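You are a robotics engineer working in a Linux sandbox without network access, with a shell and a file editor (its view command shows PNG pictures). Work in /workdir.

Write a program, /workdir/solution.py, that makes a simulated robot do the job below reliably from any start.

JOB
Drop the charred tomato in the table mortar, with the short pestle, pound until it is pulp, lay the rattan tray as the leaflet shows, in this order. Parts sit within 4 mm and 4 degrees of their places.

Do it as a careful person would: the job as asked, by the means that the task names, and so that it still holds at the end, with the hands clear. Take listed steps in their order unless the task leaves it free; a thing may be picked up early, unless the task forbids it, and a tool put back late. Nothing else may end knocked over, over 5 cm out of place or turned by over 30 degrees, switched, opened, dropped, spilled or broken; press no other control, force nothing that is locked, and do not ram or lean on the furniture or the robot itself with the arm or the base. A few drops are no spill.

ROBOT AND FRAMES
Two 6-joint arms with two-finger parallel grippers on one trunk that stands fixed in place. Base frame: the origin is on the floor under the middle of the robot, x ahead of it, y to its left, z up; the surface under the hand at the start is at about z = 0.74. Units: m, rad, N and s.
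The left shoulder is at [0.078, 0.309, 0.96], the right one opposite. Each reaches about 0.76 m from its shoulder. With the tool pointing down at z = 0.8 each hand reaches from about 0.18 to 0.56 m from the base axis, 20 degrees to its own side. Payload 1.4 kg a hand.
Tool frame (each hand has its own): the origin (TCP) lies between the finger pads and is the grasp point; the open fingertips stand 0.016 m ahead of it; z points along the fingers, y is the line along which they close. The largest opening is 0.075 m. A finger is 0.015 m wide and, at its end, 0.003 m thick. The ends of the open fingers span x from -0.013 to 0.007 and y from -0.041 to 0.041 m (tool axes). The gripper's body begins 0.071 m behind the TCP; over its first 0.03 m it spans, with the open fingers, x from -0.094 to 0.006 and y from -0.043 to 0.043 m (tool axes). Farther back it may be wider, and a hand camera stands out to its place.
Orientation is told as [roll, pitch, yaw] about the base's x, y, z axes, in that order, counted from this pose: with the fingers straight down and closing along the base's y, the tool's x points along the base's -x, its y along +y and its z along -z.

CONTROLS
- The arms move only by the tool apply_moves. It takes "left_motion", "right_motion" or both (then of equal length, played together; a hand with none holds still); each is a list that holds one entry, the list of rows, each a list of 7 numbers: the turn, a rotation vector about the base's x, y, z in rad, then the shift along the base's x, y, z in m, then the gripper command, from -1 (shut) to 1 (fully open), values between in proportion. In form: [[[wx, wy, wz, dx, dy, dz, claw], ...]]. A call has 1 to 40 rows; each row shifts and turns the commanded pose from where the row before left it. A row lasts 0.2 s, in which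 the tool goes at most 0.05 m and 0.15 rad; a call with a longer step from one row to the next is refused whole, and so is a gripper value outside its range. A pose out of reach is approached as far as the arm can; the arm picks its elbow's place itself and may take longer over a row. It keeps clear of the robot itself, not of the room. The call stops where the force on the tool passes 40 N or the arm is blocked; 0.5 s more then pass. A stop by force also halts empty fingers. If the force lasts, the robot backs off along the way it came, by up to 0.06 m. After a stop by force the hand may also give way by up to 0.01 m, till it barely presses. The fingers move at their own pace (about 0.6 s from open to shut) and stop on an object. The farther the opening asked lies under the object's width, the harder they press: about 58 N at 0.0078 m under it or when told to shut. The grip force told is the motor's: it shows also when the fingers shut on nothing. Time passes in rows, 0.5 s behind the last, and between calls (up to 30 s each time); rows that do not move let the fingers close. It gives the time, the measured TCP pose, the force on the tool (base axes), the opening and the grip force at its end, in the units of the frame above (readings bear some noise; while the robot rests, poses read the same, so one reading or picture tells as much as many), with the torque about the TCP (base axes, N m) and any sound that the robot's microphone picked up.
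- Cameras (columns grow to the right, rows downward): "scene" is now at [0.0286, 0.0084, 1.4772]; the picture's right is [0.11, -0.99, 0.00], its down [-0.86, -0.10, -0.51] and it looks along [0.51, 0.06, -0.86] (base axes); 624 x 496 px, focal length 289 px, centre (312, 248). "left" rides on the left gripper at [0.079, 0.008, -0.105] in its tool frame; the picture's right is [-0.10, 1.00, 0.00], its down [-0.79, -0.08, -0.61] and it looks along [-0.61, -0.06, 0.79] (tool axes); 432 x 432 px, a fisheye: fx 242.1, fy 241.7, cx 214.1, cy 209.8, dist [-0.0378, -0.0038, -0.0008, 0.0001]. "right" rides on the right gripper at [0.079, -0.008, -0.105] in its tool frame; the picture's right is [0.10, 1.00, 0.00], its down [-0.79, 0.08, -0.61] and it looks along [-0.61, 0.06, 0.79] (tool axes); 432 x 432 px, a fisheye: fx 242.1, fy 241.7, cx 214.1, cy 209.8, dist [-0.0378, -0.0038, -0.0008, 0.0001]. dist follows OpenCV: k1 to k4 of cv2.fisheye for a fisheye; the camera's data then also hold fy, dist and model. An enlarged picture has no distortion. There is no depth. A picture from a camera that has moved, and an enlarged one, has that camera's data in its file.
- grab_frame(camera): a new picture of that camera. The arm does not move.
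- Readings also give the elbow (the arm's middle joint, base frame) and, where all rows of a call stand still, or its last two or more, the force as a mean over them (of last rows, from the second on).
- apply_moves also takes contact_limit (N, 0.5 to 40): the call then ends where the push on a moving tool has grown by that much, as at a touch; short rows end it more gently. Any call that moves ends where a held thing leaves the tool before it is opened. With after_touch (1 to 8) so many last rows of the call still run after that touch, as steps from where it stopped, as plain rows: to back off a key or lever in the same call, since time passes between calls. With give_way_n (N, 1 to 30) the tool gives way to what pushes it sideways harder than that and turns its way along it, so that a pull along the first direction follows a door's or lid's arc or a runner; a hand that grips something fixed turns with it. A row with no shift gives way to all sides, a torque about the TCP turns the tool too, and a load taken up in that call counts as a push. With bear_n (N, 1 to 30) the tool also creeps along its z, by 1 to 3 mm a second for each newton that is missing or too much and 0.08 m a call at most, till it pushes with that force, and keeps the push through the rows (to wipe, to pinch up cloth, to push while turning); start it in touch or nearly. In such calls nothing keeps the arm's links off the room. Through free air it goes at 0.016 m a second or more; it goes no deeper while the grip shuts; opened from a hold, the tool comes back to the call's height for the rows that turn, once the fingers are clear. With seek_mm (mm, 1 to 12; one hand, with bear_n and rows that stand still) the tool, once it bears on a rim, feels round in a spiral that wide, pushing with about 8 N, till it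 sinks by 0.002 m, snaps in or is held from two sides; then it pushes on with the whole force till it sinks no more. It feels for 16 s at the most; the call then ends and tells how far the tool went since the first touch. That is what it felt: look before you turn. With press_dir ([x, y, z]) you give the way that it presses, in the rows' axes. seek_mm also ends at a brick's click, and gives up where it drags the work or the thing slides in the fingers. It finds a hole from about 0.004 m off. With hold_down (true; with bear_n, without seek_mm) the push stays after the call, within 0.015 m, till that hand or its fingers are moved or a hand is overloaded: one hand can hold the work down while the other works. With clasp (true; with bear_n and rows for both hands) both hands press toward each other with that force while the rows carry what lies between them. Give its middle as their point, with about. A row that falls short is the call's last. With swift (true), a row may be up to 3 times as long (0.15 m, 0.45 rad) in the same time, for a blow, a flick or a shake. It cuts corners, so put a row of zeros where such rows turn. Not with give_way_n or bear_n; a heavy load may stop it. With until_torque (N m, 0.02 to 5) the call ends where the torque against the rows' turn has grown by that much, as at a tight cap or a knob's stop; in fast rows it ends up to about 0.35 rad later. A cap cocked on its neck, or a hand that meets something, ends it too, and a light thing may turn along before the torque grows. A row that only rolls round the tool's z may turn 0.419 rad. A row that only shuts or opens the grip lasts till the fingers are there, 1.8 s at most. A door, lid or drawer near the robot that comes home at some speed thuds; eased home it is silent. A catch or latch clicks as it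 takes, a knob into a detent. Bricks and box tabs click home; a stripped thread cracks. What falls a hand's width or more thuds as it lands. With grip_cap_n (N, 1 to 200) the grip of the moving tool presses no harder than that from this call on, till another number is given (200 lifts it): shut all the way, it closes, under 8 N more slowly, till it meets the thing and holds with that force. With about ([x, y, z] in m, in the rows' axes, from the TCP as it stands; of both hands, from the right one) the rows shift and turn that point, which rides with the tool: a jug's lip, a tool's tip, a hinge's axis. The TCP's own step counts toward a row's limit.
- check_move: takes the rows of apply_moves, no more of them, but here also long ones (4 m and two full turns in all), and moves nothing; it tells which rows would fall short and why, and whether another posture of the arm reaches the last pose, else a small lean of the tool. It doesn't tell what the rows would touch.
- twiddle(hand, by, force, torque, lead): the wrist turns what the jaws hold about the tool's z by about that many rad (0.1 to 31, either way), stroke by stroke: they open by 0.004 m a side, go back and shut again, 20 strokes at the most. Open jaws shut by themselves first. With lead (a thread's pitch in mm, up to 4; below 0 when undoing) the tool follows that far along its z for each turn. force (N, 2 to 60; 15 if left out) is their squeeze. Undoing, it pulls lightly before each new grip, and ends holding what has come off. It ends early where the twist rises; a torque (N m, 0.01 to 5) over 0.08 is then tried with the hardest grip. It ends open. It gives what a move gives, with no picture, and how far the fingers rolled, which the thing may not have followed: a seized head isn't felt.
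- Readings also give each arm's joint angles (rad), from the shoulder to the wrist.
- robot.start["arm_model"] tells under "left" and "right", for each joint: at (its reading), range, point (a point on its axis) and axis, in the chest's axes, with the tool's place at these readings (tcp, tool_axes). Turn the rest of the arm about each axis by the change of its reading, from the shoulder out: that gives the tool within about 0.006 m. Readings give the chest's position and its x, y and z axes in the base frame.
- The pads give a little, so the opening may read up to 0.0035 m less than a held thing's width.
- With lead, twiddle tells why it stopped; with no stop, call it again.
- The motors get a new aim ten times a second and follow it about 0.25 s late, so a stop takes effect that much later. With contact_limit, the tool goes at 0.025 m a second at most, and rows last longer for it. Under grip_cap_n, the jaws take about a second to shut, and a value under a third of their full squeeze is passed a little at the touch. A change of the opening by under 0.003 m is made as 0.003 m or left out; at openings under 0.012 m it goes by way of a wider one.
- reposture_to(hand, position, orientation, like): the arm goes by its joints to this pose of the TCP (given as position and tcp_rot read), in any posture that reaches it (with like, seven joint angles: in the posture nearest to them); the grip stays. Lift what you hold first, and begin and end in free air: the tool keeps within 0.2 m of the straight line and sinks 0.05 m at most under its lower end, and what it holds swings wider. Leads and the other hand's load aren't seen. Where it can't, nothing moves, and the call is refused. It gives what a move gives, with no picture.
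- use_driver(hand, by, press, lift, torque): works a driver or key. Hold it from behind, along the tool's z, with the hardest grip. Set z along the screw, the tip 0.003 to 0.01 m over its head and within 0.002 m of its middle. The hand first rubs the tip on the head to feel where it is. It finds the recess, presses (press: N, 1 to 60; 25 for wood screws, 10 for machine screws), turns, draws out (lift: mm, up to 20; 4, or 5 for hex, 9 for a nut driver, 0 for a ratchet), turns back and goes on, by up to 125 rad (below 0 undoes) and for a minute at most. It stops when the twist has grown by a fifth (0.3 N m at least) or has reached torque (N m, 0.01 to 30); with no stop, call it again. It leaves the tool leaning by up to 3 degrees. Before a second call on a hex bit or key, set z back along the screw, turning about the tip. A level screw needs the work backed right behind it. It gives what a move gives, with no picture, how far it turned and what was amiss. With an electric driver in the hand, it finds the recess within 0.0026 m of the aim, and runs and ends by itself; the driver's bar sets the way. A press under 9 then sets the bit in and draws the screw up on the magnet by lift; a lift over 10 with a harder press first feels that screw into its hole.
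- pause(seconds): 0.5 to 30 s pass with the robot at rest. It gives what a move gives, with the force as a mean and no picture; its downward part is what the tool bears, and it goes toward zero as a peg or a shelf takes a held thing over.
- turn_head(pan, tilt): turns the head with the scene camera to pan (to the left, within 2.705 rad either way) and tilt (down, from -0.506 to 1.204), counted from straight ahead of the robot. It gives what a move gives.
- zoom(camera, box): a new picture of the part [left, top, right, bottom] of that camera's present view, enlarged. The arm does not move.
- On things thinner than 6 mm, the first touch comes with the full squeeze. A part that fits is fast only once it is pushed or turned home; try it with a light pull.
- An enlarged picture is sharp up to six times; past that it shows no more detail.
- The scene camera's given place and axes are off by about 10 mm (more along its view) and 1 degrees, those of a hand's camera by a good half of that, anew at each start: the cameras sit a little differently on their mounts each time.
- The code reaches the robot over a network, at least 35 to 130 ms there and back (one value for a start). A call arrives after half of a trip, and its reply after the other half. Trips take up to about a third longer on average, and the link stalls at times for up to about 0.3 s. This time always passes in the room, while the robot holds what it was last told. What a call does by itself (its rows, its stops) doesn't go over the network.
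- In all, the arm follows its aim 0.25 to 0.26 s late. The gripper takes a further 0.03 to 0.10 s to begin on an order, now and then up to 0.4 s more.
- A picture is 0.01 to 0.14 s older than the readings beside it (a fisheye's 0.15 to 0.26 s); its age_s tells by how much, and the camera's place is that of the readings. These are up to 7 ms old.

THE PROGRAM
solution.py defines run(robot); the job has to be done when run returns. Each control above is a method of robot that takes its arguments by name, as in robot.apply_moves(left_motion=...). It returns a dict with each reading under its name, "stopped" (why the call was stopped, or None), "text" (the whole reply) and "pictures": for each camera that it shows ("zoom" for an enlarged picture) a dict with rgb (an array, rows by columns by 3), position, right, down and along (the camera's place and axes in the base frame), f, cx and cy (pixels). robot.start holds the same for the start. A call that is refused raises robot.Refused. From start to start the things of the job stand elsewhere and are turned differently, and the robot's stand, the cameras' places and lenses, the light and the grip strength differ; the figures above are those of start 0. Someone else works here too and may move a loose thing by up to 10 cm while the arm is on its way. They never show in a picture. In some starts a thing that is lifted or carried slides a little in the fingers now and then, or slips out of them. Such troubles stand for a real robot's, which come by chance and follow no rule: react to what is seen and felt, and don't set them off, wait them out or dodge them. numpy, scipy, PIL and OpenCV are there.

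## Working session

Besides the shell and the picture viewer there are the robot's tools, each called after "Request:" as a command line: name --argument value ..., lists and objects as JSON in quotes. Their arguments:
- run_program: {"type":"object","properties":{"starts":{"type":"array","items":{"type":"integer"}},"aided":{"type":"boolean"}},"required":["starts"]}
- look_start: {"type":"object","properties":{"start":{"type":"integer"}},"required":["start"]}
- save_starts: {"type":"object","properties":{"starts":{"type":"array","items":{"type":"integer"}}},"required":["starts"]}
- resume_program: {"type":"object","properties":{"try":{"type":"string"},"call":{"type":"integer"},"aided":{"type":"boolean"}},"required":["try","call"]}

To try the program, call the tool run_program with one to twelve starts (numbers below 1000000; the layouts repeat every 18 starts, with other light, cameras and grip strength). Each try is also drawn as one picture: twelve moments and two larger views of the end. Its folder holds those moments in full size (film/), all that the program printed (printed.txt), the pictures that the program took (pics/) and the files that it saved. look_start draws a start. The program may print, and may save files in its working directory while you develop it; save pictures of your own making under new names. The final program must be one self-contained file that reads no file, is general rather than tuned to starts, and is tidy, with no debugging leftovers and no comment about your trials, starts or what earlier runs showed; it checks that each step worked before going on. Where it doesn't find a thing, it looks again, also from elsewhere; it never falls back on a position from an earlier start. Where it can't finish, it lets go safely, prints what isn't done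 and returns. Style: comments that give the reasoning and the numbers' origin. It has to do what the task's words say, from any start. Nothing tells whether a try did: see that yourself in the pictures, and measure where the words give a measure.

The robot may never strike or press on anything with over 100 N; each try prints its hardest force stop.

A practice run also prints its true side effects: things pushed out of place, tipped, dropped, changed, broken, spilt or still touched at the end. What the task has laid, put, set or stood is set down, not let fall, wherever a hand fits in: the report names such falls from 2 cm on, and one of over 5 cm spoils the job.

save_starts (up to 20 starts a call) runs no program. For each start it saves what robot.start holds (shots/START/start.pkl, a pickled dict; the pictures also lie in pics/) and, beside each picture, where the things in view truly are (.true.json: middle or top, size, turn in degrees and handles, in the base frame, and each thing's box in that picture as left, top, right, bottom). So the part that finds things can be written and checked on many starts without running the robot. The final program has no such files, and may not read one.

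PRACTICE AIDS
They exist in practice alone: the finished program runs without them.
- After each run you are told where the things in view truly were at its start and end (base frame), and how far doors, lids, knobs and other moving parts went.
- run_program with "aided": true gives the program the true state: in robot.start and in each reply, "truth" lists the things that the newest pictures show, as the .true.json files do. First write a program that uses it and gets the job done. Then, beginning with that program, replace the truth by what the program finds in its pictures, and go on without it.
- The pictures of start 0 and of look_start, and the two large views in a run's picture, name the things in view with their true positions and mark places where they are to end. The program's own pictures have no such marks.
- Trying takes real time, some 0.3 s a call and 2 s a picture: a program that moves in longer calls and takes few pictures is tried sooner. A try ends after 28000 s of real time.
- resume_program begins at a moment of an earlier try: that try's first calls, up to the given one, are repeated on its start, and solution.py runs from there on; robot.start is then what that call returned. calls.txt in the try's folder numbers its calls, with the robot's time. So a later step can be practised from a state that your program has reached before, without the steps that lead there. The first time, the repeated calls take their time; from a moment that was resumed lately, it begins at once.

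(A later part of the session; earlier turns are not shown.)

```bash
cd /workdir/dev; cat src/80_handling.py
```

```text
# ---------------------------------------------------------------------------------------------
# Picking and placing
# ---------------------------------------------------------------------------------------------

class Grasp:
    """How a part is held.  Given in mm, N and degrees."""

    def __init__(self, height, ahead, width, force, tilt, entry, wall=0, flare=0):
        self.height = height * MM       # of the gripped point over the part's foot
        self.pad = np.array([ahead / 3 - 3, 0, ahead]) * MM     # that point in the tool frame
        self.width = width * MM         # of the part there
        self.force = force
        self.tilt = np.radians(tilt)    # of the tool, where reach leaves a choice
        self.entry = entry * MM         # depth of the ring or vessel that the part goes into
        self.wall = wall * MM           # radius of the wall by which a wide vessel is held
        self.flare = np.radians(flare)  # of that wall
        self.opening = self.width + (24 if flare else 18) * MM


# Sizes follow from the profiles.  Soft food dents from 7 N on, and the jaws overshoot a light
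# squeeze a little.  Round parts are held by the very fingertips, which reach deepest in a vessel.
GRASPS = {
    "tomato": Grasp(17, 5, 48, 5, 15, entry=66),
    "pestle": Grasp(108, 0, 23, 200, 10, entry=40),
    "mortar": Grasp(68, 0, 10, 200, 22, entry=8, wall=47.1, flare=16.7),
    "aubergine": Grasp(19, 9, 38, 15, 20, entry=6),
    "basket": Grasp(59, -1, 5, 25, 22, entry=6, wall=36.1),
    "rice ball": Grasp(27, 12, 54, 4, 15, entry=55),
    "lid": Grasp(47.5, 6, 19, 30, 20, entry=28),
}
TILTS = np.radians(np.arange(0, 64, 3))
SWINGS = np.radians(np.arange(-96, 97, 6))
HOVER = 0.014   # over the thing or its place, for the look before the last stretch


def way_out(axes):
    """The steepest way up along the pads, which lean with a flared wall."""
    return UP - axes[..., 1] * axes[..., 2:, 1]


def stance_cost(arm, p, axes, opening, obstacles, rise):
    """What speaks against each tool pose and the way out of it; inf where it won't do."""
    axes = axes[..., None, :, :]
    p = p[..., None, :] + np.linspace(0, rise, 3 if rise else 1)[:, None] * way_out(axes)
    slack = joint_room(arm.solve(p, axes)).min(-1)
    cost, usable = np.full(slack.shape, np.inf), slack > 0.04
    if usable.any():
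        centres, radii, wanted = gripper_spheres(opening)
        swept = carried_along(centres, p[usable], axes[usable])
        room = ((gaps(swept, obstacles) - radii) / wanted).min(1)
        tightest = np.array([room[:, wanted < 6 * MM].min(1), room[:, wanted > 6 * MM].min(1)])
        cramp = (np.maximum(0, 2 - tightest) ** 2).sum(0)
        cost[usable] = np.where(tightest.min(0) > 0.3, cramp, np.inf)
    return cost + np.maximum(0, 1 - slack / 0.25) ** 2


def bearing(arm, point):
    return np.arctan2(*(point - shoulder(arm.hand))[1::-1])


def grasp_poses(arm, kind, foot):
    """Tool poses that hold a part standing at foot: by tilt, by side of the wall, by swing."""
    grasp = GRASPS[kind]
    tilt, side, swing = np.meshgrid(TILTS, (1, -1) if grasp.wall else (0,), SWINGS, indexing="ij")
    azimuth = bearing(arm, foot) + swing
    axes = tool_axes(azimuth, tilt, -side * grasp.flare)
    spot = foot + grasp.height * UP + (side * grasp.wall)[..., None] * heading(azimuth + np.pi / 2)
    return spot - apply(axes, grasp.pad), axes


def pick_rise(kind):
    """From the grip up to where the fingertips are clear of the part."""
    grasp = GRASPS[kind]
    return SHAPES[kind].height - grasp.height + 0.016 - grasp.pad[2] + HOVER


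def release_opening(kind):
    """In a basket there is room only to ease the jaws off a rice ball."""
    return GRASPS[kind].opening - {"rice ball": 15, "tomato": 12}.get(kind, 6) * MM


def place_costs(arm, kind, p, axes, obstacles):
    """Costs of letting go in these poses, and how far over its seat the part must stay.

    Only a round part is ever let go above its seat, and only where the fingers fit no deeper.
    """
    rise, opening = GRASPS[kind].entry + HOVER, release_opening(kind)
    gap = np.zeros(p.shape[:-1])
    if kind not in ROUND:
        return stance_cost(arm, p, axes, opening, obstacles, rise) + 0.2 * SWINGS ** 2, gap
    highest = 0.006 if kind == "aubergine" else 0.034
    way_in = stance_cost(arm, p + highest * UP, axes, opening, obstacles, rise - highest)
    best, going = np.full(gap.shape, np.inf), np.isfinite(way_in)
    for height in np.arange(0, highest + MM, 2 * MM)[::-1]:
        cost = np.full(gap.shape, np.inf)
        cost[going] = stance_cost(arm, p[going] + height * UP, axes[going], opening, obstacles, 0)
        cost += way_in + height / (3 * MM)
        gap[cost < best] = height
        best, going = np.minimum(best, cost), np.isfinite(cost)
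    return best + 0.2 * SWINGS ** 2, gap


def plan(arm, things, place):
    """The cheapest way to bring one of the things to place: (cost, thing, grasp pose).

    A part has to stand upright at both ends, so the tool has the same tilt at both.
    """
    kind, best = things[0].kind, (np.inf, None, None)
    grasp = GRASPS[kind]
    around = [t for t in arm.table.things if t not in things or norm(t.p - place) > t.size]
    placing = place_costs(arm, kind, *grasp_poses(arm, kind, place), around)[0].min(2)[..., None]
    for thing in things if np.isfinite(placing).any() else ():
        p, axes = grasp_poses(arm, kind, thing.p)
        lean = upright(thing.axes[:, 2]).T
        p, axes = thing.p + apply(lean, p - thing.p), lean @ axes
        cost = stance_cost(arm, p, axes, grasp.opening, arm.table.things, pick_rise(kind))
        cost += placing + 0.2 * SWINGS ** 2 + 2 * (TILTS[:, None, None] - grasp.tilt) ** 2
        sight_line = carried_along(np.outer([0.3, 0.5, 0.7], CAMERA), p, axes)
        cost += gaps(sight_line, [t for t in arm.table.things if t is not thing]).min(-1) < 5 * MM
        for tried_p, tried_axes in arm.tried:
            novelty = np.hypot(norm(p - tried_p) / 0.03, norm(norm(axes - tried_axes)) / 0.4)
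            cost += 2 * np.exp(-novelty ** 2)
        k = np.unravel_index(cost.argmin(), cost.shape)
        if cost[k] < best[0]:
            best = cost[k], thing, (p[k], axes[k])
    return best


def upright(axis):
    """The least turn that sets this axis vertical."""
    return rot(unit(np.cross(axis, UP)) * np.arccos(np.clip(axis[2], -1, 1)))


def sight(arm, thing):
    """Looks for the thing where it is believed to be, corrects that belief, and gives the view."""
    table, near = arm.table, np.arange(-0.012, 0.0121, 0.002)
    others = [t for t in table.things if t is not thing]
    for _ in range(2):
        view = arm.look()
        if (thing is None or mostly_hidden(view, thing, others)
                or (thing is table.tray and table.weave.marks(view, table.things, 3 * MM))):
            return view
        found = [thing.copy()]
        fit([view], {found[0]: doubt(3 * MM, 0.5 * MM, 0.02)}, others, (4, 2))
        found += candidates(view, thing.kind, thing.p + lattice(near, near, [0]), others,
                            doubt(0.01, 0.5 * MM, 0.02), thing.axes, count=1)
        # Chance fits reach a likeness of 0.6, but hardly just where the thing is expected.
        scores = [likeness(view, t, others) - 0.3 * (norm(t.middle - thing.middle) > 4 * MM)
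                  for t in found]
        if max(scores) > 0.35:
            if thing is not table.tray:
                thing.p = thing.p + (found[np.argmax(scores)].middle - thing.middle) * [1, 1, 0]
            return view
        arm.grip(arm.opening)
    raise Setback(f"the {thing.kind} is not where it was")


def drift(arm, view):
    """By how many pixels the load's mottles have shifted in the hand camera since it was lifted."""
    pixels = view.project(arm.load.middle) + 25 * heading(np.arange(12) * np.pi / 6)[:, :2]
    before, now = (np.uint8(128 + 2000 * (v.tones - blur(v.tones, 3))[..., 0].clip(-0.06, 0.06))
                   for v in (arm.lifted, view))
    found = cv2.calcOpticalFlowPyrLK(before, now, np.float32(pixels), None, maxLevel=0)[0]
    return np.median(norm(found - pixels))


def pick(arm, thing, pose):
    """Takes the thing in this pose of the tool, and checks the grip by its width and by sight."""
    grasp, offset, axes = GRASPS[thing.kind], pose[0] - thing.p, pose[1]
    above = offset + pick_rise(thing.kind) * way_out(axes)
    arm.tried.append(pose)
    arm.opening = grasp.opening
    arm.travel(thing.p + above + SAG / 2 * UP, axes)
    sight(arm, thing)
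    arm.settle(thing.p + above, axes, 3 * MM, SAG)
    arm.glide(thing.p + offset, axes)
    arm.look()
    arm.settle(thing.p + offset, axes, MM, 1.3 * MM)
    arm.origin = Place(None, arm.table.footing(thing.kind, thing.p)), axes
    arm.free_trail = arm.trail()
    arm.take_up(thing)
    arm.grip(0, rows=8, grip_cap_n=grasp.force)
    if abs(arm.read("grip_width") - grasp.width + MM) > 3 * MM + 0.2 * grasp.width:
        let_go(arm)
        raise Setback(f"the fingers missed the {thing.kind}")
    p, axes = arm.pose()
    arm.glide(p + pick_rise(thing.kind) * UP, axes)
    arm.lifted = arm.look(fresh=True)
    arm.tried.clear()


def holding_pose(arm, foot, axes):
    """The tool pose nearest to these axes at which the load stands upright at foot."""
    axes = upright(axes @ arm.hold.axes[:, 2]) @ axes
    return foot - axes @ arm.hold.p, axes


def placing_stance(arm, place):
    """The best tool axes for setting the load down as it now lies in the hand, and the gap left."""
    axes = swung(holding_pose(arm, place, arm.pose()[1])[1], bearing(arm, place) + SWINGS)
    p = place - apply(axes, arm.hold.p)
    cost, gap = place_costs(arm, arm.load.kind, p, axes, arm.obstacles())
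    if not np.isfinite(cost.min()):
        raise Setback(f"the {arm.load.kind} cannot be set down as it is held")
    return axes[cost.argmin()], gap[cost.argmin()]


def put(arm, place, axes=None):
    """Sets the load down.  It is lined up just over the rim, so that the last stretch is short."""
    thing, entry, gap = arm.load, GRASPS[arm.load.kind].entry, 0
    exact = 4 * MM if thing.kind == "tomato" or place.vessel is None else MM
    cramped = thing.kind == "rice ball" and place.vessel is not None
    if axes is None:
        axes, gap = placing_stance(arm, place.p)
    arm.travel(*holding_pose(arm, place.p + (entry + HOVER + SAG) * UP, axes))
    view = sight(arm, place.vessel)
    # The fingers fit no deeper into a basket than to leave a rice ball 2 to 3 cm to fall.  If it
    # falls askew it skips aside, by about 1 mm for each degree, and a degree is about a pixel.
    if cramped and arm.regrips and drift(arm, view) > 0.8:
        arm.regrips -= 1
        raise Setback("the rice ball has slid in the fingers")
    # If it catches on the rim, the pictures were a little off: it then tries round the place.
    for shift in [np.zeros(3)] * 2 + list(1.5 * MM * heading(np.radians([0, 180, 90, 270]))):
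        gate = shift + (entry + 7 * MM) * UP
        arm.glide(*holding_pose(arm, place.p + gate, axes))
        sight(arm, place.vessel)
        arm.settle(*holding_pose(arm, place.p + gate, axes), exact, 4 * MM, arm.hold.p)
        if arm.lower(place.p + shift + (gap and gap + 4 * MM) * UP) < 3 * MM + exact:
            break
        arm.relax()
    else:
        raise Setback(f"the {thing.kind} does not go into its place")
    if gap:
        # Backlash shifts the tool unread as it moves, so it looks again till no move is needed.
        for _ in range(3):
            arm.glance()
            pose = holding_pose(arm, place.p + gap * UP, axes)
            if arm.settle(*pose, 0.8 * exact, 1.5 * exact, arm.hold.p) == 0:
                break
    else:
        arm.relax()
    let_go(arm, cramped)
    thing.p, thing.axes = np.r_[thing.p[:2], place.p[2]], np.eye(3)


def pound(arm, mortar):
    """Strikes, harder by and by, till the pestle goes down to the floor where the tomato was."""
    floor = Place(mortar, SEATS["tomato"][1] * UP)
    axes = placing_stance(arm, floor.p + 0.03 * UP)[0]
    arm.travel(*holding_pose(arm, mortar.p + (mortar.shape.height + HOVER + SAG) * UP, axes))
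    left = SHAPES["tomato"].height
    for blow in range(30):
        if blow % 3 == 0:
            sight(arm, mortar)
        stroke = min(0.035 + 0.01 * (blow // 6), 0.065)
        raised = holding_pose(arm, floor.p + (max(left - 0.014, 0) + stroke) * UP, axes)
        arm.follow(paced(arm.hand, arm.solve(*leg(arm.pose(), raised)), 0.03))
        arm.settle(*raised, 3 * MM, 4 * MM, arm.hold.p)
        try:
            arm.nudge(-stroke * UP, swift=True)
            left = (arm.load.p - floor.p)[2]
        except Setback:
            arm.grip(0)     # a stop on force is no mishap here, so long as the pestle is still held
        if left < 6 * MM:
            break
    arm.glide(*holding_pose(arm, mortar.p + (mortar.shape.height + HOVER) * UP, axes))
    return left < 6 * MM


def let_go(arm, cramped=False):
    """Opens the fingers and draws them up and clear of the part."""
    kind = arm.load.kind
    arm.load = arm.hold = None
    eased = arm.read("grip_width") + 4 * MM
    arm.grip(eased if cramped else max(release_opening(kind), eased + 2 * MM), rows=4)
    # Opened in a basket the fingers would wedge there and lift it, so they close again a little.
    # If they then still find the ball, they had no room to open, and try a little higher.
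    for _ in range(4 if cramped else 0):
        arm.grip(0.045, rows=5)
        if arm.read("grip_width") < 0.048:
            break
        arm.nudge(4 * MM * UP)
        arm.grip(release_opening(kind), rows=4)
    p, axes = arm.pose()
    above = p + max(pick_rise(kind), GRASPS[kind].entry) * way_out(axes)
    arm.glide(arm.within_reach(above, axes), axes)
```

```bash
cd /workdir/dev; cat src/90_job.py
```

```text
# ---------------------------------------------------------------------------------------------
# The job
# ---------------------------------------------------------------------------------------------

# The steps in their order; from the mortar on they are the leaflet's.
STEPS = {"tomato": "the tomato in the mortar", "pulp": "the tomato pounded to pulp",
         "pestle": "the pestle back in its cup", "mortar": "the mortar in the tray's middle ring",
         "aubergine": "an aubergine in each small ring", "basket": "a basket in each large ring",
         "rice ball": "a rice ball in each basket", "lid": "a lid on each basket"}
TOLERANCE = 4 * MM
NEARBY = 0.015      # a part this near its place is in or on its vessel


class Job:
    def __init__(self, robot):
        self.robot, self.table = robot, Table(robot)
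        self.arms = [Arm(robot, self.table, hand) for hand in SIDE]
        self.whole_tomato, self.pulped = None, False
        self.settings = {}  # how often each part has been set into a place
        self.passed = set()  # the steps that have once been seen done

    # --- looking ---

    def prepare(self):
        """Finds the parts and calibrates both arms."""
        for arm in self.arms:
            arm.forget()
            arm.park()
        self.table.survey()
        before = self.table.tray.p
        for arm in self.arms:
            arm.calibrate()
            arm.park()
        self.review()
        if norm(self.table.tray.p - before) > 2 * MM:
            raise Setback("the tray was moved while the arms were measured against it")
        self.scout()

    def review(self):
        for arm in self.arms:
            arm.park()
        self.table.review([arm.load for arm in self.arms])

    def scout(self):
        """The hands look for whatever the scene camera misses."""
        table = self.table
        for spot in [np.r_[mat.mean(0), TABLE] for mat in table.mats] + [table.tray.p]:
            arm = min(self.arms, key=lambda a: norm(shoulder(a.hand) - spot))
            if table.missing() and arm.load is None:
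                axes = tool_axes(bearing(arm, spot), 0.3)
                arm.travel(arm.within_reach(spot + [-0.02, 0, 0.22], axes), axes)
                table.search([arm.look()])
                arm.park()

    def unfilled(self, kind, allowed):
        """The places that lack a thing of this kind, and the things that are in no place."""
        things, empty = self.table.all(kind), []
        for place in self.table.places(kind):
            seated = [t for t in things if norm(t.p - place.p) < allowed(t) and t.lean < PERCHED]
            things = [t for t in things if t not in seated]
            empty += [] if seated else [place]
        return empty, things

    def leeway(self, thing):
        """How far off its place a part is left alone.

        That is the tolerance less the scene camera's error of 0.8 mm.  It widens with each
        setting, as one more would hardly do better, and once the step is passed.  The heavy
        mortar only has to stand in its ring, which leaves it 3 mm of play.  Parts without a ring
        are centred by their vessels or lie too deep in them to be taken again, and a filled
        basket has no room for a finger.
        """
        filled = any(norm((t.p - thing.p)[:2]) < NEARBY for t in self.table.all("rice ball"))
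        if thing.kind not in RINGS or filled:
            return NEARBY
        settings = 5 if thing.kind in self.passed | {"mortar"} else self.settings.get(thing, 1)
        return TOLERANCE - 0.8 * MM + 0.4 * MM * (settings - 1)

    def done(self, step, allowed=None):
        if step == "pulp" or (step == "tomato" and self.whole_tomato):
            return step == "tomato" or self.pulped
        return (len(self.table.places(step)) == STOCK[step]
                and not self.unfilled(step, allowed or self.leeway)[0])

    # --- carrying ---

    def is_free(self, thing, spots):
        """Whether the thing would have 15 mm to spare at each of these spots."""
        return np.all([(norm((spots - t.p)[..., :2]) > t.shape.radius + thing.shape.radius + 0.015)
                       | (t is self.table.tray) * (spots[..., 2] > TABLE + TRAY_FLOOR / 2)
                       for t in self.table.things if t is not thing], axis=0)

    def spare_places(self, thing, awkwardness):
        """A few free places for the thing off the tray, the least awkward first."""
        table, radius = self.table, min(thing.shape.radius, 0.04)   # the mortar's foot is no wider
        spots = table.ground(table.tray.p + lattice(np.arange(-0.3, 0.1, 0.01),
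                                                    np.arange(-0.5, 0.5, 0.01), [0]))
        # Between the mats there is sure to be table, but a mat's rim is no place to stand.
        between = cv2.convexHull(np.vstack(table.mats).astype(np.float32))[:, 0]
        spots = spots[(depth_within(between, spots) > radius) & self.is_free(thing, spots)
                      & (abs(table.inside_mats(spots)) > radius + 0.012)
                      & (spots[:, 2] < TABLE + TRAY_FLOOR / 2) & (norm(spots - thing.p) > 0.02)]
        chosen = []
        for spot in sorted(spots, key=awkwardness):
            if len(chosen) < 7 and all(norm(spot - other) > 0.05 for other in chosen):
                chosen.append(spot)
        return [Place(None, spot) for spot in chosen]

    def spare_rings(self, thing):
        rings = self.table.places(thing.kind) if thing.kind in RINGS else []
        return [ring for ring in rings if self.is_free(thing, ring.p)]

    def direct(self, things, place):
        """The cheaper arm's way to bring one of the things to place: its cost and its moves."""
        plans = [(*plan(arm, things, place.p)[:2], arm) for arm in self.arms]
        cost, thing, arm = min(plans, key=lambda option: option[0])
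        return cost, [(arm, thing, place)] if thing else []

    def roundabout(self, first, stop, things, place):
        """The same with one of the first things brought to a stop beforehand."""
        cost, moves = self.direct(first, stop)
        if moves:
            moved = moves[0][1]
            origin, moved.p = moved.p, stop.p
            more, rest = self.direct([moved] if moved in things else things, place)
            moved.p = origin
            cost, moves = cost + more + 2, moves + rest
        return cost, moves

    def moves(self, things, place):
        """The moves that bring one of the things to place.

        Where no arm does that well, the thing is set down on the way for the other arm.  Where
        it is hemmed in, a neighbour is set aside; not the pestle, which cannot stand by itself.
        """
        def out_of_reach(spot):
            return max(norm(spot - shoulder(hand)) for hand in SIDE)

        def clearance(spot):
            return min(norm(spot - t.p) for t in things)

        # A comfortable move costs under 3, and a tight vessel adds up to 11 to that.
        options = [self.direct(things, place)]
        if options[0][0] > 3 + 11 * (things[0].kind in ("tomato", "rice ball")):
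            stops = self.spare_rings(things[0]) + self.spare_places(things[0], out_of_reach)
            options += [self.roundabout(things, stop, things, place) for stop in stops]
        neighbours = [t for t in self.table.things
                      if t.kind in GRASPS and t.kind != "pestle" and t not in things]
        for other in sorted(neighbours, key=lambda t: clearance(t.p) - t.shape.radius)[:3]:
            if not any(np.isfinite(cost) for cost, _ in options):
                stops = self.spare_places(other, lambda spot: -clearance(spot))
                options += [self.roundabout([other], stop, things, place) for stop in stops]
        cost, moves = min(options, key=lambda option: option[0])
        if not np.isfinite(cost):
            raise Setback(f"no arm can bring the {things[0].kind} to its place")
        return moves

    def carry(self, things, place):
        for arm, thing, stop in self.moves(things, place):
            pose = plan(arm, [thing], stop.p)[2]
            if pose is None or thing in self.table.lost:
                raise Setback(f"the {thing.kind} cannot be taken over")
            pick(arm, thing, pose)
            put(arm, stop)
            self.settings[thing] = self.settings.get(thing, 0) + (stop is place)
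            self.review()

    # --- the steps ---

    def lay(self, kind):
        """Brings one thing of this kind to a place that lacks one."""
        empty, things = self.unfilled(kind, self.leeway)
        if not (empty and things):
            raise Setback(f"a {kind if empty else SEATS[kind][0]} is not to be seen")
        for place in empty:
            askew = [t for t in things if norm((t.p - place.p)[:2]) < 2 * t.shape.radius]
            if askew:
                return self.carry(askew, place)
        return self.carry(things, empty[0])

    def make_pulp(self):
        """Pounds the tomato, puts the pestle back, and judges the result by touch and by colour."""
        table = self.table
        if not all(table.all(kind) for kind in ("pestle", "mortar", "cup")):
            raise Setback("pestle, cup and mortar are not all to be seen")
        pestle, mortar = table.all("pestle")[0], table.all("mortar")[0]
        plans = [(*plan(arm, [pestle], mortar.p + 0.05 * UP), arm) for arm in self.arms]
        _, _, pose, arm = min(plans, key=lambda option: option[0])
        if pose is None:
            raise Setback("no arm can bring the pestle to the mortar")
        # From here on the tomato loses its shape, and only its colour is watched.
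        self.whole_tomato = self.whole_tomato or table.redness(mortar)
        table.things, table.stock["tomato"] = [t for t in table.things if t.kind != "tomato"], 0
        pick(arm, pestle, pose)
        arm.origin = table.places("pestle")[0], arm.origin[1]
        flattened = pound(arm, mortar)
        put(arm, *arm.origin)
        self.review()
        # Pulp is at least 2.5 times as bright as the charred skin and the shade beside it.
        self.pulped = flattened and table.redness(mortar) > 1.6 * self.whole_tomato

    def recover(self):
        """Frees the hands and finds out how things stand.  A load goes back where it came from."""
        for arm in self.arms:
            if arm.load is not None:
                try:
                    arm.grip(0, rows=8)
                except Setback:
                    self.table.lose(arm.load)
                    arm.load = arm.hold = None
        self.review()
        for arm in self.arms:
            if arm.load is not None:
                place, axes = arm.origin
                # Should this fail as well, the next attempt goes to a free place near by.
                for spare in self.spare_places(arm.load, lambda p: abs(norm(p - place.p) - 0.04)):
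                    with suppress(Setback):
                        arm.origin = spare, placing_stance(arm, spare.p)[0]
                        break
                if place.vessel is None and not self.is_free(arm.load, place.p):
                    place, axes = arm.origin
                put(arm, place, axes)
                self.review()
        self.scout()

    def insist(self, action, times=3):
        """Does something, anew after each setback; the last one is passed on."""
        for _ in range(times - 1):
            try:
                return action()
            except (Setback, self.robot.Refused) as setback:
                print(f"Trying again: {setback}.")
        return action()

    def work(self):
        """Takes the first step that the pictures do not show as done, till none is left."""
        self.insist(self.prepare)
        attempts = {step: 5 + 3 * STOCK.get(step, 0) for step in STEPS}
        while step := next((step for step in STEPS if not self.done(step)), None):
            if attempts[step] == 0:
                raise Setback("too many attempts at one step")
            attempts[step] -= 1
            self.passed.update(list(STEPS)[:list(STEPS).index(step)])
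            try:
                self.make_pulp() if step == "pulp" else self.lay(step)
            except (Setback, self.robot.Refused) as setback:
                print(f"Trying again: {setback}.")
                self.insist(self.recover)

    def withdraw(self):
        """Sets down what is still held, if it can where that came from, and clears the hands."""
        for arm in self.arms:
            if arm.holds_load():
                above = arm.origin[0].p + 0.1 * UP
                with suppress(Setback, self.robot.Refused):
                    arm.travel(*holding_pose(arm, above, swung(arm.pose()[1], bearing(arm, above))))
                arm.lower(self.table.ground(arm.load.p))
                let_go(arm)
            arm.load = arm.hold = None
            arm.park()

    def report(self):
        for step, text in STEPS.items():
            # A pestle has more play in its cup than the parts on the tray are allowed.
            if not self.done(step, lambda thing: NEARBY if thing.kind == "pestle" else TOLERANCE):
                print(f"Not done: {text}.")


def run(robot):
    job = Job(robot)
    # Whatever ends the work, be it a fit that breaks down, the hands still let go and withdraw.
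    for stage in (job.work, lambda: job.insist(job.withdraw)):
        try:
            stage()
        except Exception as trouble:
            print(f"Giving up: {trouble}.")
    job.report()
```

```bash
cd /workdir/dev; cat src/30_view.py src/40_fit.py
```

```text
# ---------------------------------------------------------------------------------------------
# Pictures
# ---------------------------------------------------------------------------------------------

def blur(image, width):
    return cv2.GaussianBlur(image, (0, 0), width)


def tones(rgb):
    """Log brightness, log red/green and log green/blue: shade changes only the first."""
    level = np.log(blur(rgb.astype(np.float32), 0.7) + 10)
    return np.dstack([level.mean(2), -np.diff(level, axis=2)])


def colour_cast(rgb):
    """A camera's cast.  Walls, floor, table and robot are grey, so it is the commonest hue."""
    hues = tones(rgb)[rgb.max(2) > 40][:, 1:]
    cast = np.median(hues, axis=0)
    for width in (0.2, 0.1, 0.05):
        cast = np.average(hues, axis=0, weights=(norm(hues - cast) < width) + 1e-9)
    return np.r_[0, cast].astype(np.float32)


def hue_gap(tone, kind):
    """How far the tones lie outside the material's hues."""
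    low, high = np.float32(HUES[kind])
    return norm(tone[..., 1:] - tone[..., 1:].clip(low, high))


def sample(image, pixels):
    """The image between its pixels.  OpenCV takes the places as a table of limited width."""
    flat = pixels.reshape(-1, 2).astype(np.float32)
    table = np.pad(flat, ((0, 512 - len(flat) % 512), (0, 0))).reshape(-1, 512, 2)
    values = cv2.remap(image, table, None, cv2.INTER_LINEAR, borderMode=cv2.BORDER_REPLICATE)
    channels = image.shape[2:]
    return values.reshape(-1, *channels)[:len(flat)].reshape(pixels.shape[:-1] + channels)


class View:
    """A picture with its camera's lens, position p and axes."""

    def __init__(self, picture, cast):
        self.rgb = picture["rgb"].astype(np.float32)
        self.tones = tones(self.rgb) - cast
        self.p = np.array(picture["position"], float)
        self.axes = rot(rotvec(np.column_stack([picture[k] for k in ("right", "down", "along")])))
        self.focal = np.array([picture["f"], picture.get("fy", picture["f"])])
        self.centre = np.array([picture["cx"], picture["cy"]]) - 0.5  # given from a pixel's edge
        self.fisheye = picture.get("dist")
        # The part of the picture that shows the room: no border, no black corners, no gripper.
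        self.open = np.zeros(self.rgb.shape[:2], np.uint8)
        self.open[5:-5, 5:-5] = 1
        if self.fisheye is not None:
            rows, columns = np.indices(self.open.shape)
            self.open[norm((np.dstack([columns, rows]) - self.centre) / self.focal) > 0.93] = 0

    def bend(self, angle):
        return angle * np.polyval([*self.fisheye[::-1], 1], angle * angle)

    def project(self, points):
        q = (points - self.p) @ self.axes
        if self.fisheye is None:
            return q[..., :2] / np.maximum(q[..., 2:], 1e-3) * self.focal + self.centre
        angle = np.minimum(np.arctan2(norm(q[..., :2]), q[..., 2]), 1.7)
        return unit(q[..., :2]) * self.bend(angle)[..., None] * self.focal + self.centre

    def rays(self, pixels):
        m = (pixels - self.centre) / self.focal
        if self.fisheye is not None:
            angle = bent = norm(m)
            for _ in range(6):
                angle = angle + bent - self.bend(angle)
            m = unit(m) * np.tan(np.clip(angle, 0, 1.5))[..., None]
        return unit(np.insert(m, 2, 1, axis=-1)) @ self.axes.T

    def on_level(self, pixels, z):
        rays = self.rays(pixels)
        return self.p + rays * (z - self.p[2]) / np.minimum(rays[..., 2:], -1e-3)

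    def shows(self, pixels):
        return sample(self.open, pixels) > 0

    def slopes(self, points):
        """How the pixels move with the points: one 2 x 3 matrix each."""
        shifted = self.project(points[:, None] + 1e-5 * np.eye(3))
        return (shifted - self.project(points)[:, None]).transpose(0, 2, 1) / 1e-5


# ---------------------------------------------------------------------------------------------
# Fitting outlines and the weave
# ---------------------------------------------------------------------------------------------

EDGE_WEIGHTS = np.float32([0.7, 2.5, 1.5])  # hue counts most, since shadows have edges too


def doubt(across, up, lean=1e-5, yaw=1e-5):
    """Standard deviations of a pose, in the base's axes."""
    return np.array([across, across, up, lean, lean, yaw])


KNOWN = doubt(0.8 * MM, 0.5 * MM, 0.02)  # as the scene camera has measured it; no shape is perfect
STANDING = doubt(0.02, 0.01 * MM)        # upright on a known floor, anywhere near
EDGE_NOISE, SWELL = 0.5, 0.2             # pixels, of one edge point and of a whole outline's width


def visible_outline(view, thing, others=()):
    """The outline's points that nothing hides, their pixels, and the normals in the picture."""
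    points, tangents, outward = thing.outline(view.p)
    pixels = view.project(points)
    normals = unit(view.project(points + 1e-5 * tangents) - pixels)[:, ::-1] * [-1, 1]
    normals *= np.sign(((view.project(points + 1e-5 * outward) - pixels) * normals).sum(1))[:, None]
    seen = view.shows(pixels)
    blockers = [thing] + [t for t in others if t is not thing]
    way = first_hit(blockers, view.p, view.rays((pixels + 1.5 * normals)[seen]))
    seen[seen] = way > norm(points[seen] - view.p) - 6 * MM
    return points[seen], pixels[seen], normals[seen]


def mostly_hidden(view, thing, others):
    return len(visible_outline(view, thing, others)[0]) < 0.3 * len(visible_outline(view, thing)[0])


def find_edges(view, kind, pixels, normals, reach):
    """The offset along each normal to the material's edge, and whether there is one."""
    steps = np.arange(-reach - 2, reach + 2.01, 0.5)
    sideways = np.arange(-2, 3)[:, None, None] * normals[:, ::-1] * [-1, 1]
    places = (pixels + sideways)[:, :, None] + normals[:, None] * steps[:, None]
    tone, rgb = sample(view.tones, places).mean(0), sample(view.rgb, places).mean(0)
    steps = steps[4:-4]
    inside, outside = (tone[:, :-8] + tone[:, 2:-6]) / 2, (tone[:, 8:] + tone[:, 6:-2]) / 2
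    strength = norm((inside - outside) * EDGE_WEIGHTS) * view.shows(places[2, :, 4:-4])
    strength /= 1 + (hue_gap(tone[:, :-8], kind) / 0.2) ** 2
    best = (strength * np.exp(-0.5 * (steps / reach) ** 2)).argmax(1)
    # Logarithms would drag a blurred edge to its dark side, so it is centred on plain values.
    weight = norm(rgb[:, 2:-6] - rgb[:, 6:-2]) ** 3 * (abs(steps - steps[best, None]) < 1.6)
    offsets = (weight * steps).sum(1) / (weight.sum(1) + 1e-9)
    return offsets, strength[np.arange(len(best)), best] > 0.1


def support(view, thing, others=()):
    """The share of the thing's visible outline that the picture bears out."""
    points, pixels, normals = visible_outline(view, thing, others)
    if len(points) < 10:
        return 0.0
    # The tomato is no true solid of revolution: its radius varies by 2.5 mm either way.
    slack = (3 if thing.kind == "tomato" else 0.4) * MM
    allowed = 0.7 + slack * view.focal[0] / norm(thing.middle - view.p)
    offsets, found = find_edges(view, thing.kind, pixels, normals, np.ceil(allowed + 2))
    return np.mean(found & (abs(offsets) < allowed))


def cover(view, thing, others=()):
    """The share of the thing's visible surface that has its material's hue."""
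    points = thing.p + thing.shape.skin(150) @ thing.axes.T
    points += 0.15 * (thing.middle - points)
    pixels, rays = view.project(points), unit(points - view.p)
    hidden = first_hit([t for t in others if t is not thing], view.p, rays)
    seen = view.shows(pixels) & (thing.hit(view.p, rays) < hidden)
    matching = hue_gap(sample(view.tones, pixels[seen]), thing.kind) == 0
    if thing.kind == "mortar":  # its shaded side is too dark to have a hue
        matching |= sample(view.rgb, pixels[seen]).max(1) < 25
    return matching.sum() / max(seen.sum(), 10)


def likeness(view, thing, others=()):
    """From 0 to 1.  Up to half of the tomato's skin is charred and has no telling hue."""
    coloured = 0.5 if thing.kind == "tomato" else 0.9
    return min(support(view, thing, others), cover(view, thing, others) / coloured)


def fit(views, doubts, others=(), reaches=(6, 3, 2), camera=None, marks=None):
    """Shifts things, and the camera if wanted, till the outlines lie on the pictures' edges.

    views share one camera pose.  doubts maps each thing to how well its pose is known.  others
    only hide.  camera is (pivot, doubt).  marks are (points, pixels) known in the first view.
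    Returns the covariance of the camera's shift and turn about the pivot.
    """
    pivot, camera_doubt = camera or (views[0].p, doubt(1e-6, 1e-6, 1e-6, 1e-6))
    # Light and background make an outline seem a little wider or narrower.  That is a seventh
    # unknown for each thing, lest it be taken for a change of distance.
    prior = np.concatenate([np.r_[d, SWELL] for d in (camera_doubt, *doubts.values())]) ** -2.0
    total, information = np.zeros(len(prior)), np.diag(prior)

    def equations(pull, points, k=None, thing=None):
        rows = np.zeros((len(points), len(prior)))
        rows[:, :6] = -np.hstack([pull, np.cross(points - pivot, pull)])
        if thing is not None:
            rows[:, 7 * k:7 * k + 6] = np.hstack([pull, np.cross(points - thing.hinge, pull)])
            rows[:, 7 * k + 6] = 1
        return rows

    for reach in reaches:
        rows, gaps, weights = [], [], []
        for view in views:
            for k, thing in enumerate(doubts, 1):
                points, pixels, normals = visible_outline(view, thing, {*doubts, *others})
                if len(points) == 0:
                    continue
                offsets, found = find_edges(view, thing.kind, pixels, normals, reach)
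                pull = (normals[:, None] @ view.slopes(points))[:, 0]
                rows.append(equations(pull, points, k, thing))
                gaps.append(offsets)
                # Points nearer together than 20 pixels share their errors.
                spacing = thing.shape.step * view.focal[0] / norm(points - view.p)
                weights.append(found * np.minimum(1, spacing / 20))
        if marks is not None:
            points, pixels = marks
            rows.append(equations(views[0].slopes(points).reshape(-1, 3), points.repeat(2, 0)))
            gaps.append((pixels - views[0].project(points)).ravel())
            weights.append(np.full(pixels.size, 2.0))
        if not rows:
            break
        rows, gaps, weights = np.vstack(rows), np.concatenate(gaps), np.concatenate(weights)
        step = np.zeros(len(prior))
        # Edges that disagree with the rest lose their weight by and by.
        for scale in np.array([4, 1, 0.5, 0.3, 0.3, 0.3]) * reach:
            trust = 1 / (1 + ((gaps - rows @ step) / scale) ** 2)
            weighted = rows.T * (weights * trust / EDGE_NOISE ** 2)
            information = weighted @ rows + np.diag(prior)
            step = np.linalg.solve(information, weighted @ gaps - prior * total)
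        step[6::7] = 0
        total += step
        for view in views:
            view.p = pivot + step[:3] + rot(step[3:6]) @ (view.p - pivot)
            view.axes = rot(step[3:6]) @ view.axes
        for thing, change in zip(doubts, step.reshape(-1, 7)[1:, :6]):
            thing.p = thing.hinge + change[:3] + rot(change[3:]) @ (thing.p - thing.hinge)
            thing.axes = rot(change[3:]) @ thing.axes
    return np.linalg.inv(information)[:6, :6]


def likely_places(view, kind, feet, others=(), axes=np.eye(3), count=6):
    """Of the candidate foot positions, those where colour and edges best suggest such a thing."""
    shape = SHAPES[kind]
    matching = (hue_gap(view.tones, kind) == 0) * view.open
    feet = feet[view.shows(view.project(feet + axes[:, 2] * shape.height / 2))]
    skin = shape.skin(12)
    skin = (skin + 0.25 * (UP * shape.height / 2 - skin)) @ axes.T
    colour = sample(matching, view.project(feet[:, None] + skin)).mean(1)
    feet, colour = feet[colour > 0.3], colour[colour > 0.3]
    for other in others:
        apart = other.distance(feet[:, None] + skin).min(1) > -MM
        feet, colour = feet[apart], colour[apart]
    smooth = blur(view.tones * EDGE_WEIGHTS, 1.5)
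    score = np.zeros(len(feet))
    # An outline hardly changes within 6 cm, so one serves for all candidates in such a cell.
    cells = np.floor(feet[:, :2] / 0.06) @ [1, 1000]
    for cell in np.unique(cells):
        group = np.flatnonzero(cells == cell)
        thing = Thing(kind, feet[group].mean(0), axes)
        points, _, normals = visible_outline(view, thing)
        every = len(points) // 50 + 1
        points, normals = points[::every], normals[::every]
        pixels = view.project(feet[group, None] + points - thing.p)
        contrast = norm(sample(smooth, pixels - 2 * normals) - sample(smooth, pixels + 2 * normals))
        score[group] = np.minimum(contrast, 0.5).sum(1) / max(len(normals), 20) * colour[group]
    places = []
    while len(places) < count and score.max(initial=0) > 0:
        places.append(feet[score.argmax()])
        score[norm(feet - places[-1]) < 0.6 * shape.radius] = 0
    return places


def candidates(view, kind, feet, others=(), pose_doubt=STANDING, axes=np.eye(3), count=5):
    """Things of this kind fitted at the likeliest of the feet.  Most of them won't be real."""
    things = [Thing(kind, p, axes) for p in likely_places(view, kind, feet, others, axes, count)]
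    for thing in things:
        fit([view], {thing: pose_doubt}, others)
    return things


class Weave:
    """The rattan tray's floor seen from above: a pattern in which a camera can place itself."""
    GRAIN, PATCH, HALF = 0.7 * MM, 14, 300  # a pixel; half a patch and half the map in pixels

    def __init__(self, view, tray, things):
        across = np.arange(-self.HALF, self.HALF) * self.GRAIN
        self.tray = tray
        self.grid = lattice(across, across, [TRAY_FLOOR]).reshape(len(across), -1, 3)
        self.pattern, self.mask = self.flatten(view, things)
        spots = lattice(*[np.arange(-200, 201, 20)] * 2)
        self.spots = spots[norm(spots) * self.GRAIN < 0.148] + self.HALF

    def flatten(self, view, things):
        """The floor as a map, and where it shows.  Only fine detail is kept, which shade spares."""
        floor = self.tray.p + self.grid @ self.tray.axes.T
        pixels, coarse = view.project(floor), floor[2::5, 2::5] - view.p
        way = first_hit(things, view.p, unit(coarse).reshape(-1, 3)).reshape(len(coarse), -1)
        free = np.float32(way > norm(coarse) - MM).repeat(5, 0).repeat(5, 1)
        mask = cv2.erode(free * view.shows(pixels), np.ones((5, 5)))
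        grey = np.log(sample(view.rgb[..., :2].mean(2), pixels) + 10)
        shade = blur(grey * mask, 4) / (blur(mask, 4) + 1e-6)
        return (blur(grey, 0.9) - shade).clip(-0.2, 0.2) * mask, mask

    def marks(self, view, things, reach):
        """Points of the floor and their pixels, looked for within reach; None if too few."""
        reach, half = int(reach / self.GRAIN), self.PATCH
        pattern, mask = self.flatten(view, things)
        sums = ((pattern, self.pattern), (pattern ** 2, self.mask), (mask, self.pattern ** 2),
                (mask, self.mask))
        enough, pairs = 0.4 * (2 * half + 1) ** 2, []

        def window(image, spot, size):
            return image[spot[0] - size:spot[0] + size + 1, spot[1] - size:spot[1] + size + 1]

        for spot in self.spots:
            if (window(mask, spot, half) * window(self.mask, spot, half)).sum() < enough:
                continue
            product, here, there, shared = (
                cv2.matchTemplate(window(a, spot, half + reach), window(b, spot, half),
                                  cv2.TM_CCORR) for a, b in sums)
            match = product / np.sqrt(abs(here * there) + 1e-6) * np.minimum(1, shared / enough)
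            i, j = np.unravel_index(match.argmax(), match.shape)
            if match[i, j] > 0.55 and 0 < min(i, j) and max(i, j) < 2 * reach:
                peak = [k + (a - c) / (2 * (a - 2 * b + c) - 1e-9) for k, (a, b, c) in
                        ((i, match[i - 1:i + 2, j]), (j, match[i, j - 1:j + 2]))]
                point = self.grid[tuple(spot)]
                pairs.append((point, point + np.r_[np.subtract(peak, reach), 0] * self.GRAIN))
        if len(pairs) < 8:
            return None
        points, found = self.tray.p + np.array(pairs).transpose(1, 0, 2) @ self.tray.axes.T
        # The weave nearly repeats, so only matches that agree on one plane are kept.
        agree = np.ravel(cv2.findHomography(points[:, :2], found[:, :2], cv2.RANSAC, MM)[1]) == 1
        return (points[agree], view.project(found[agree])) if agree.sum() >= 8 else None
```

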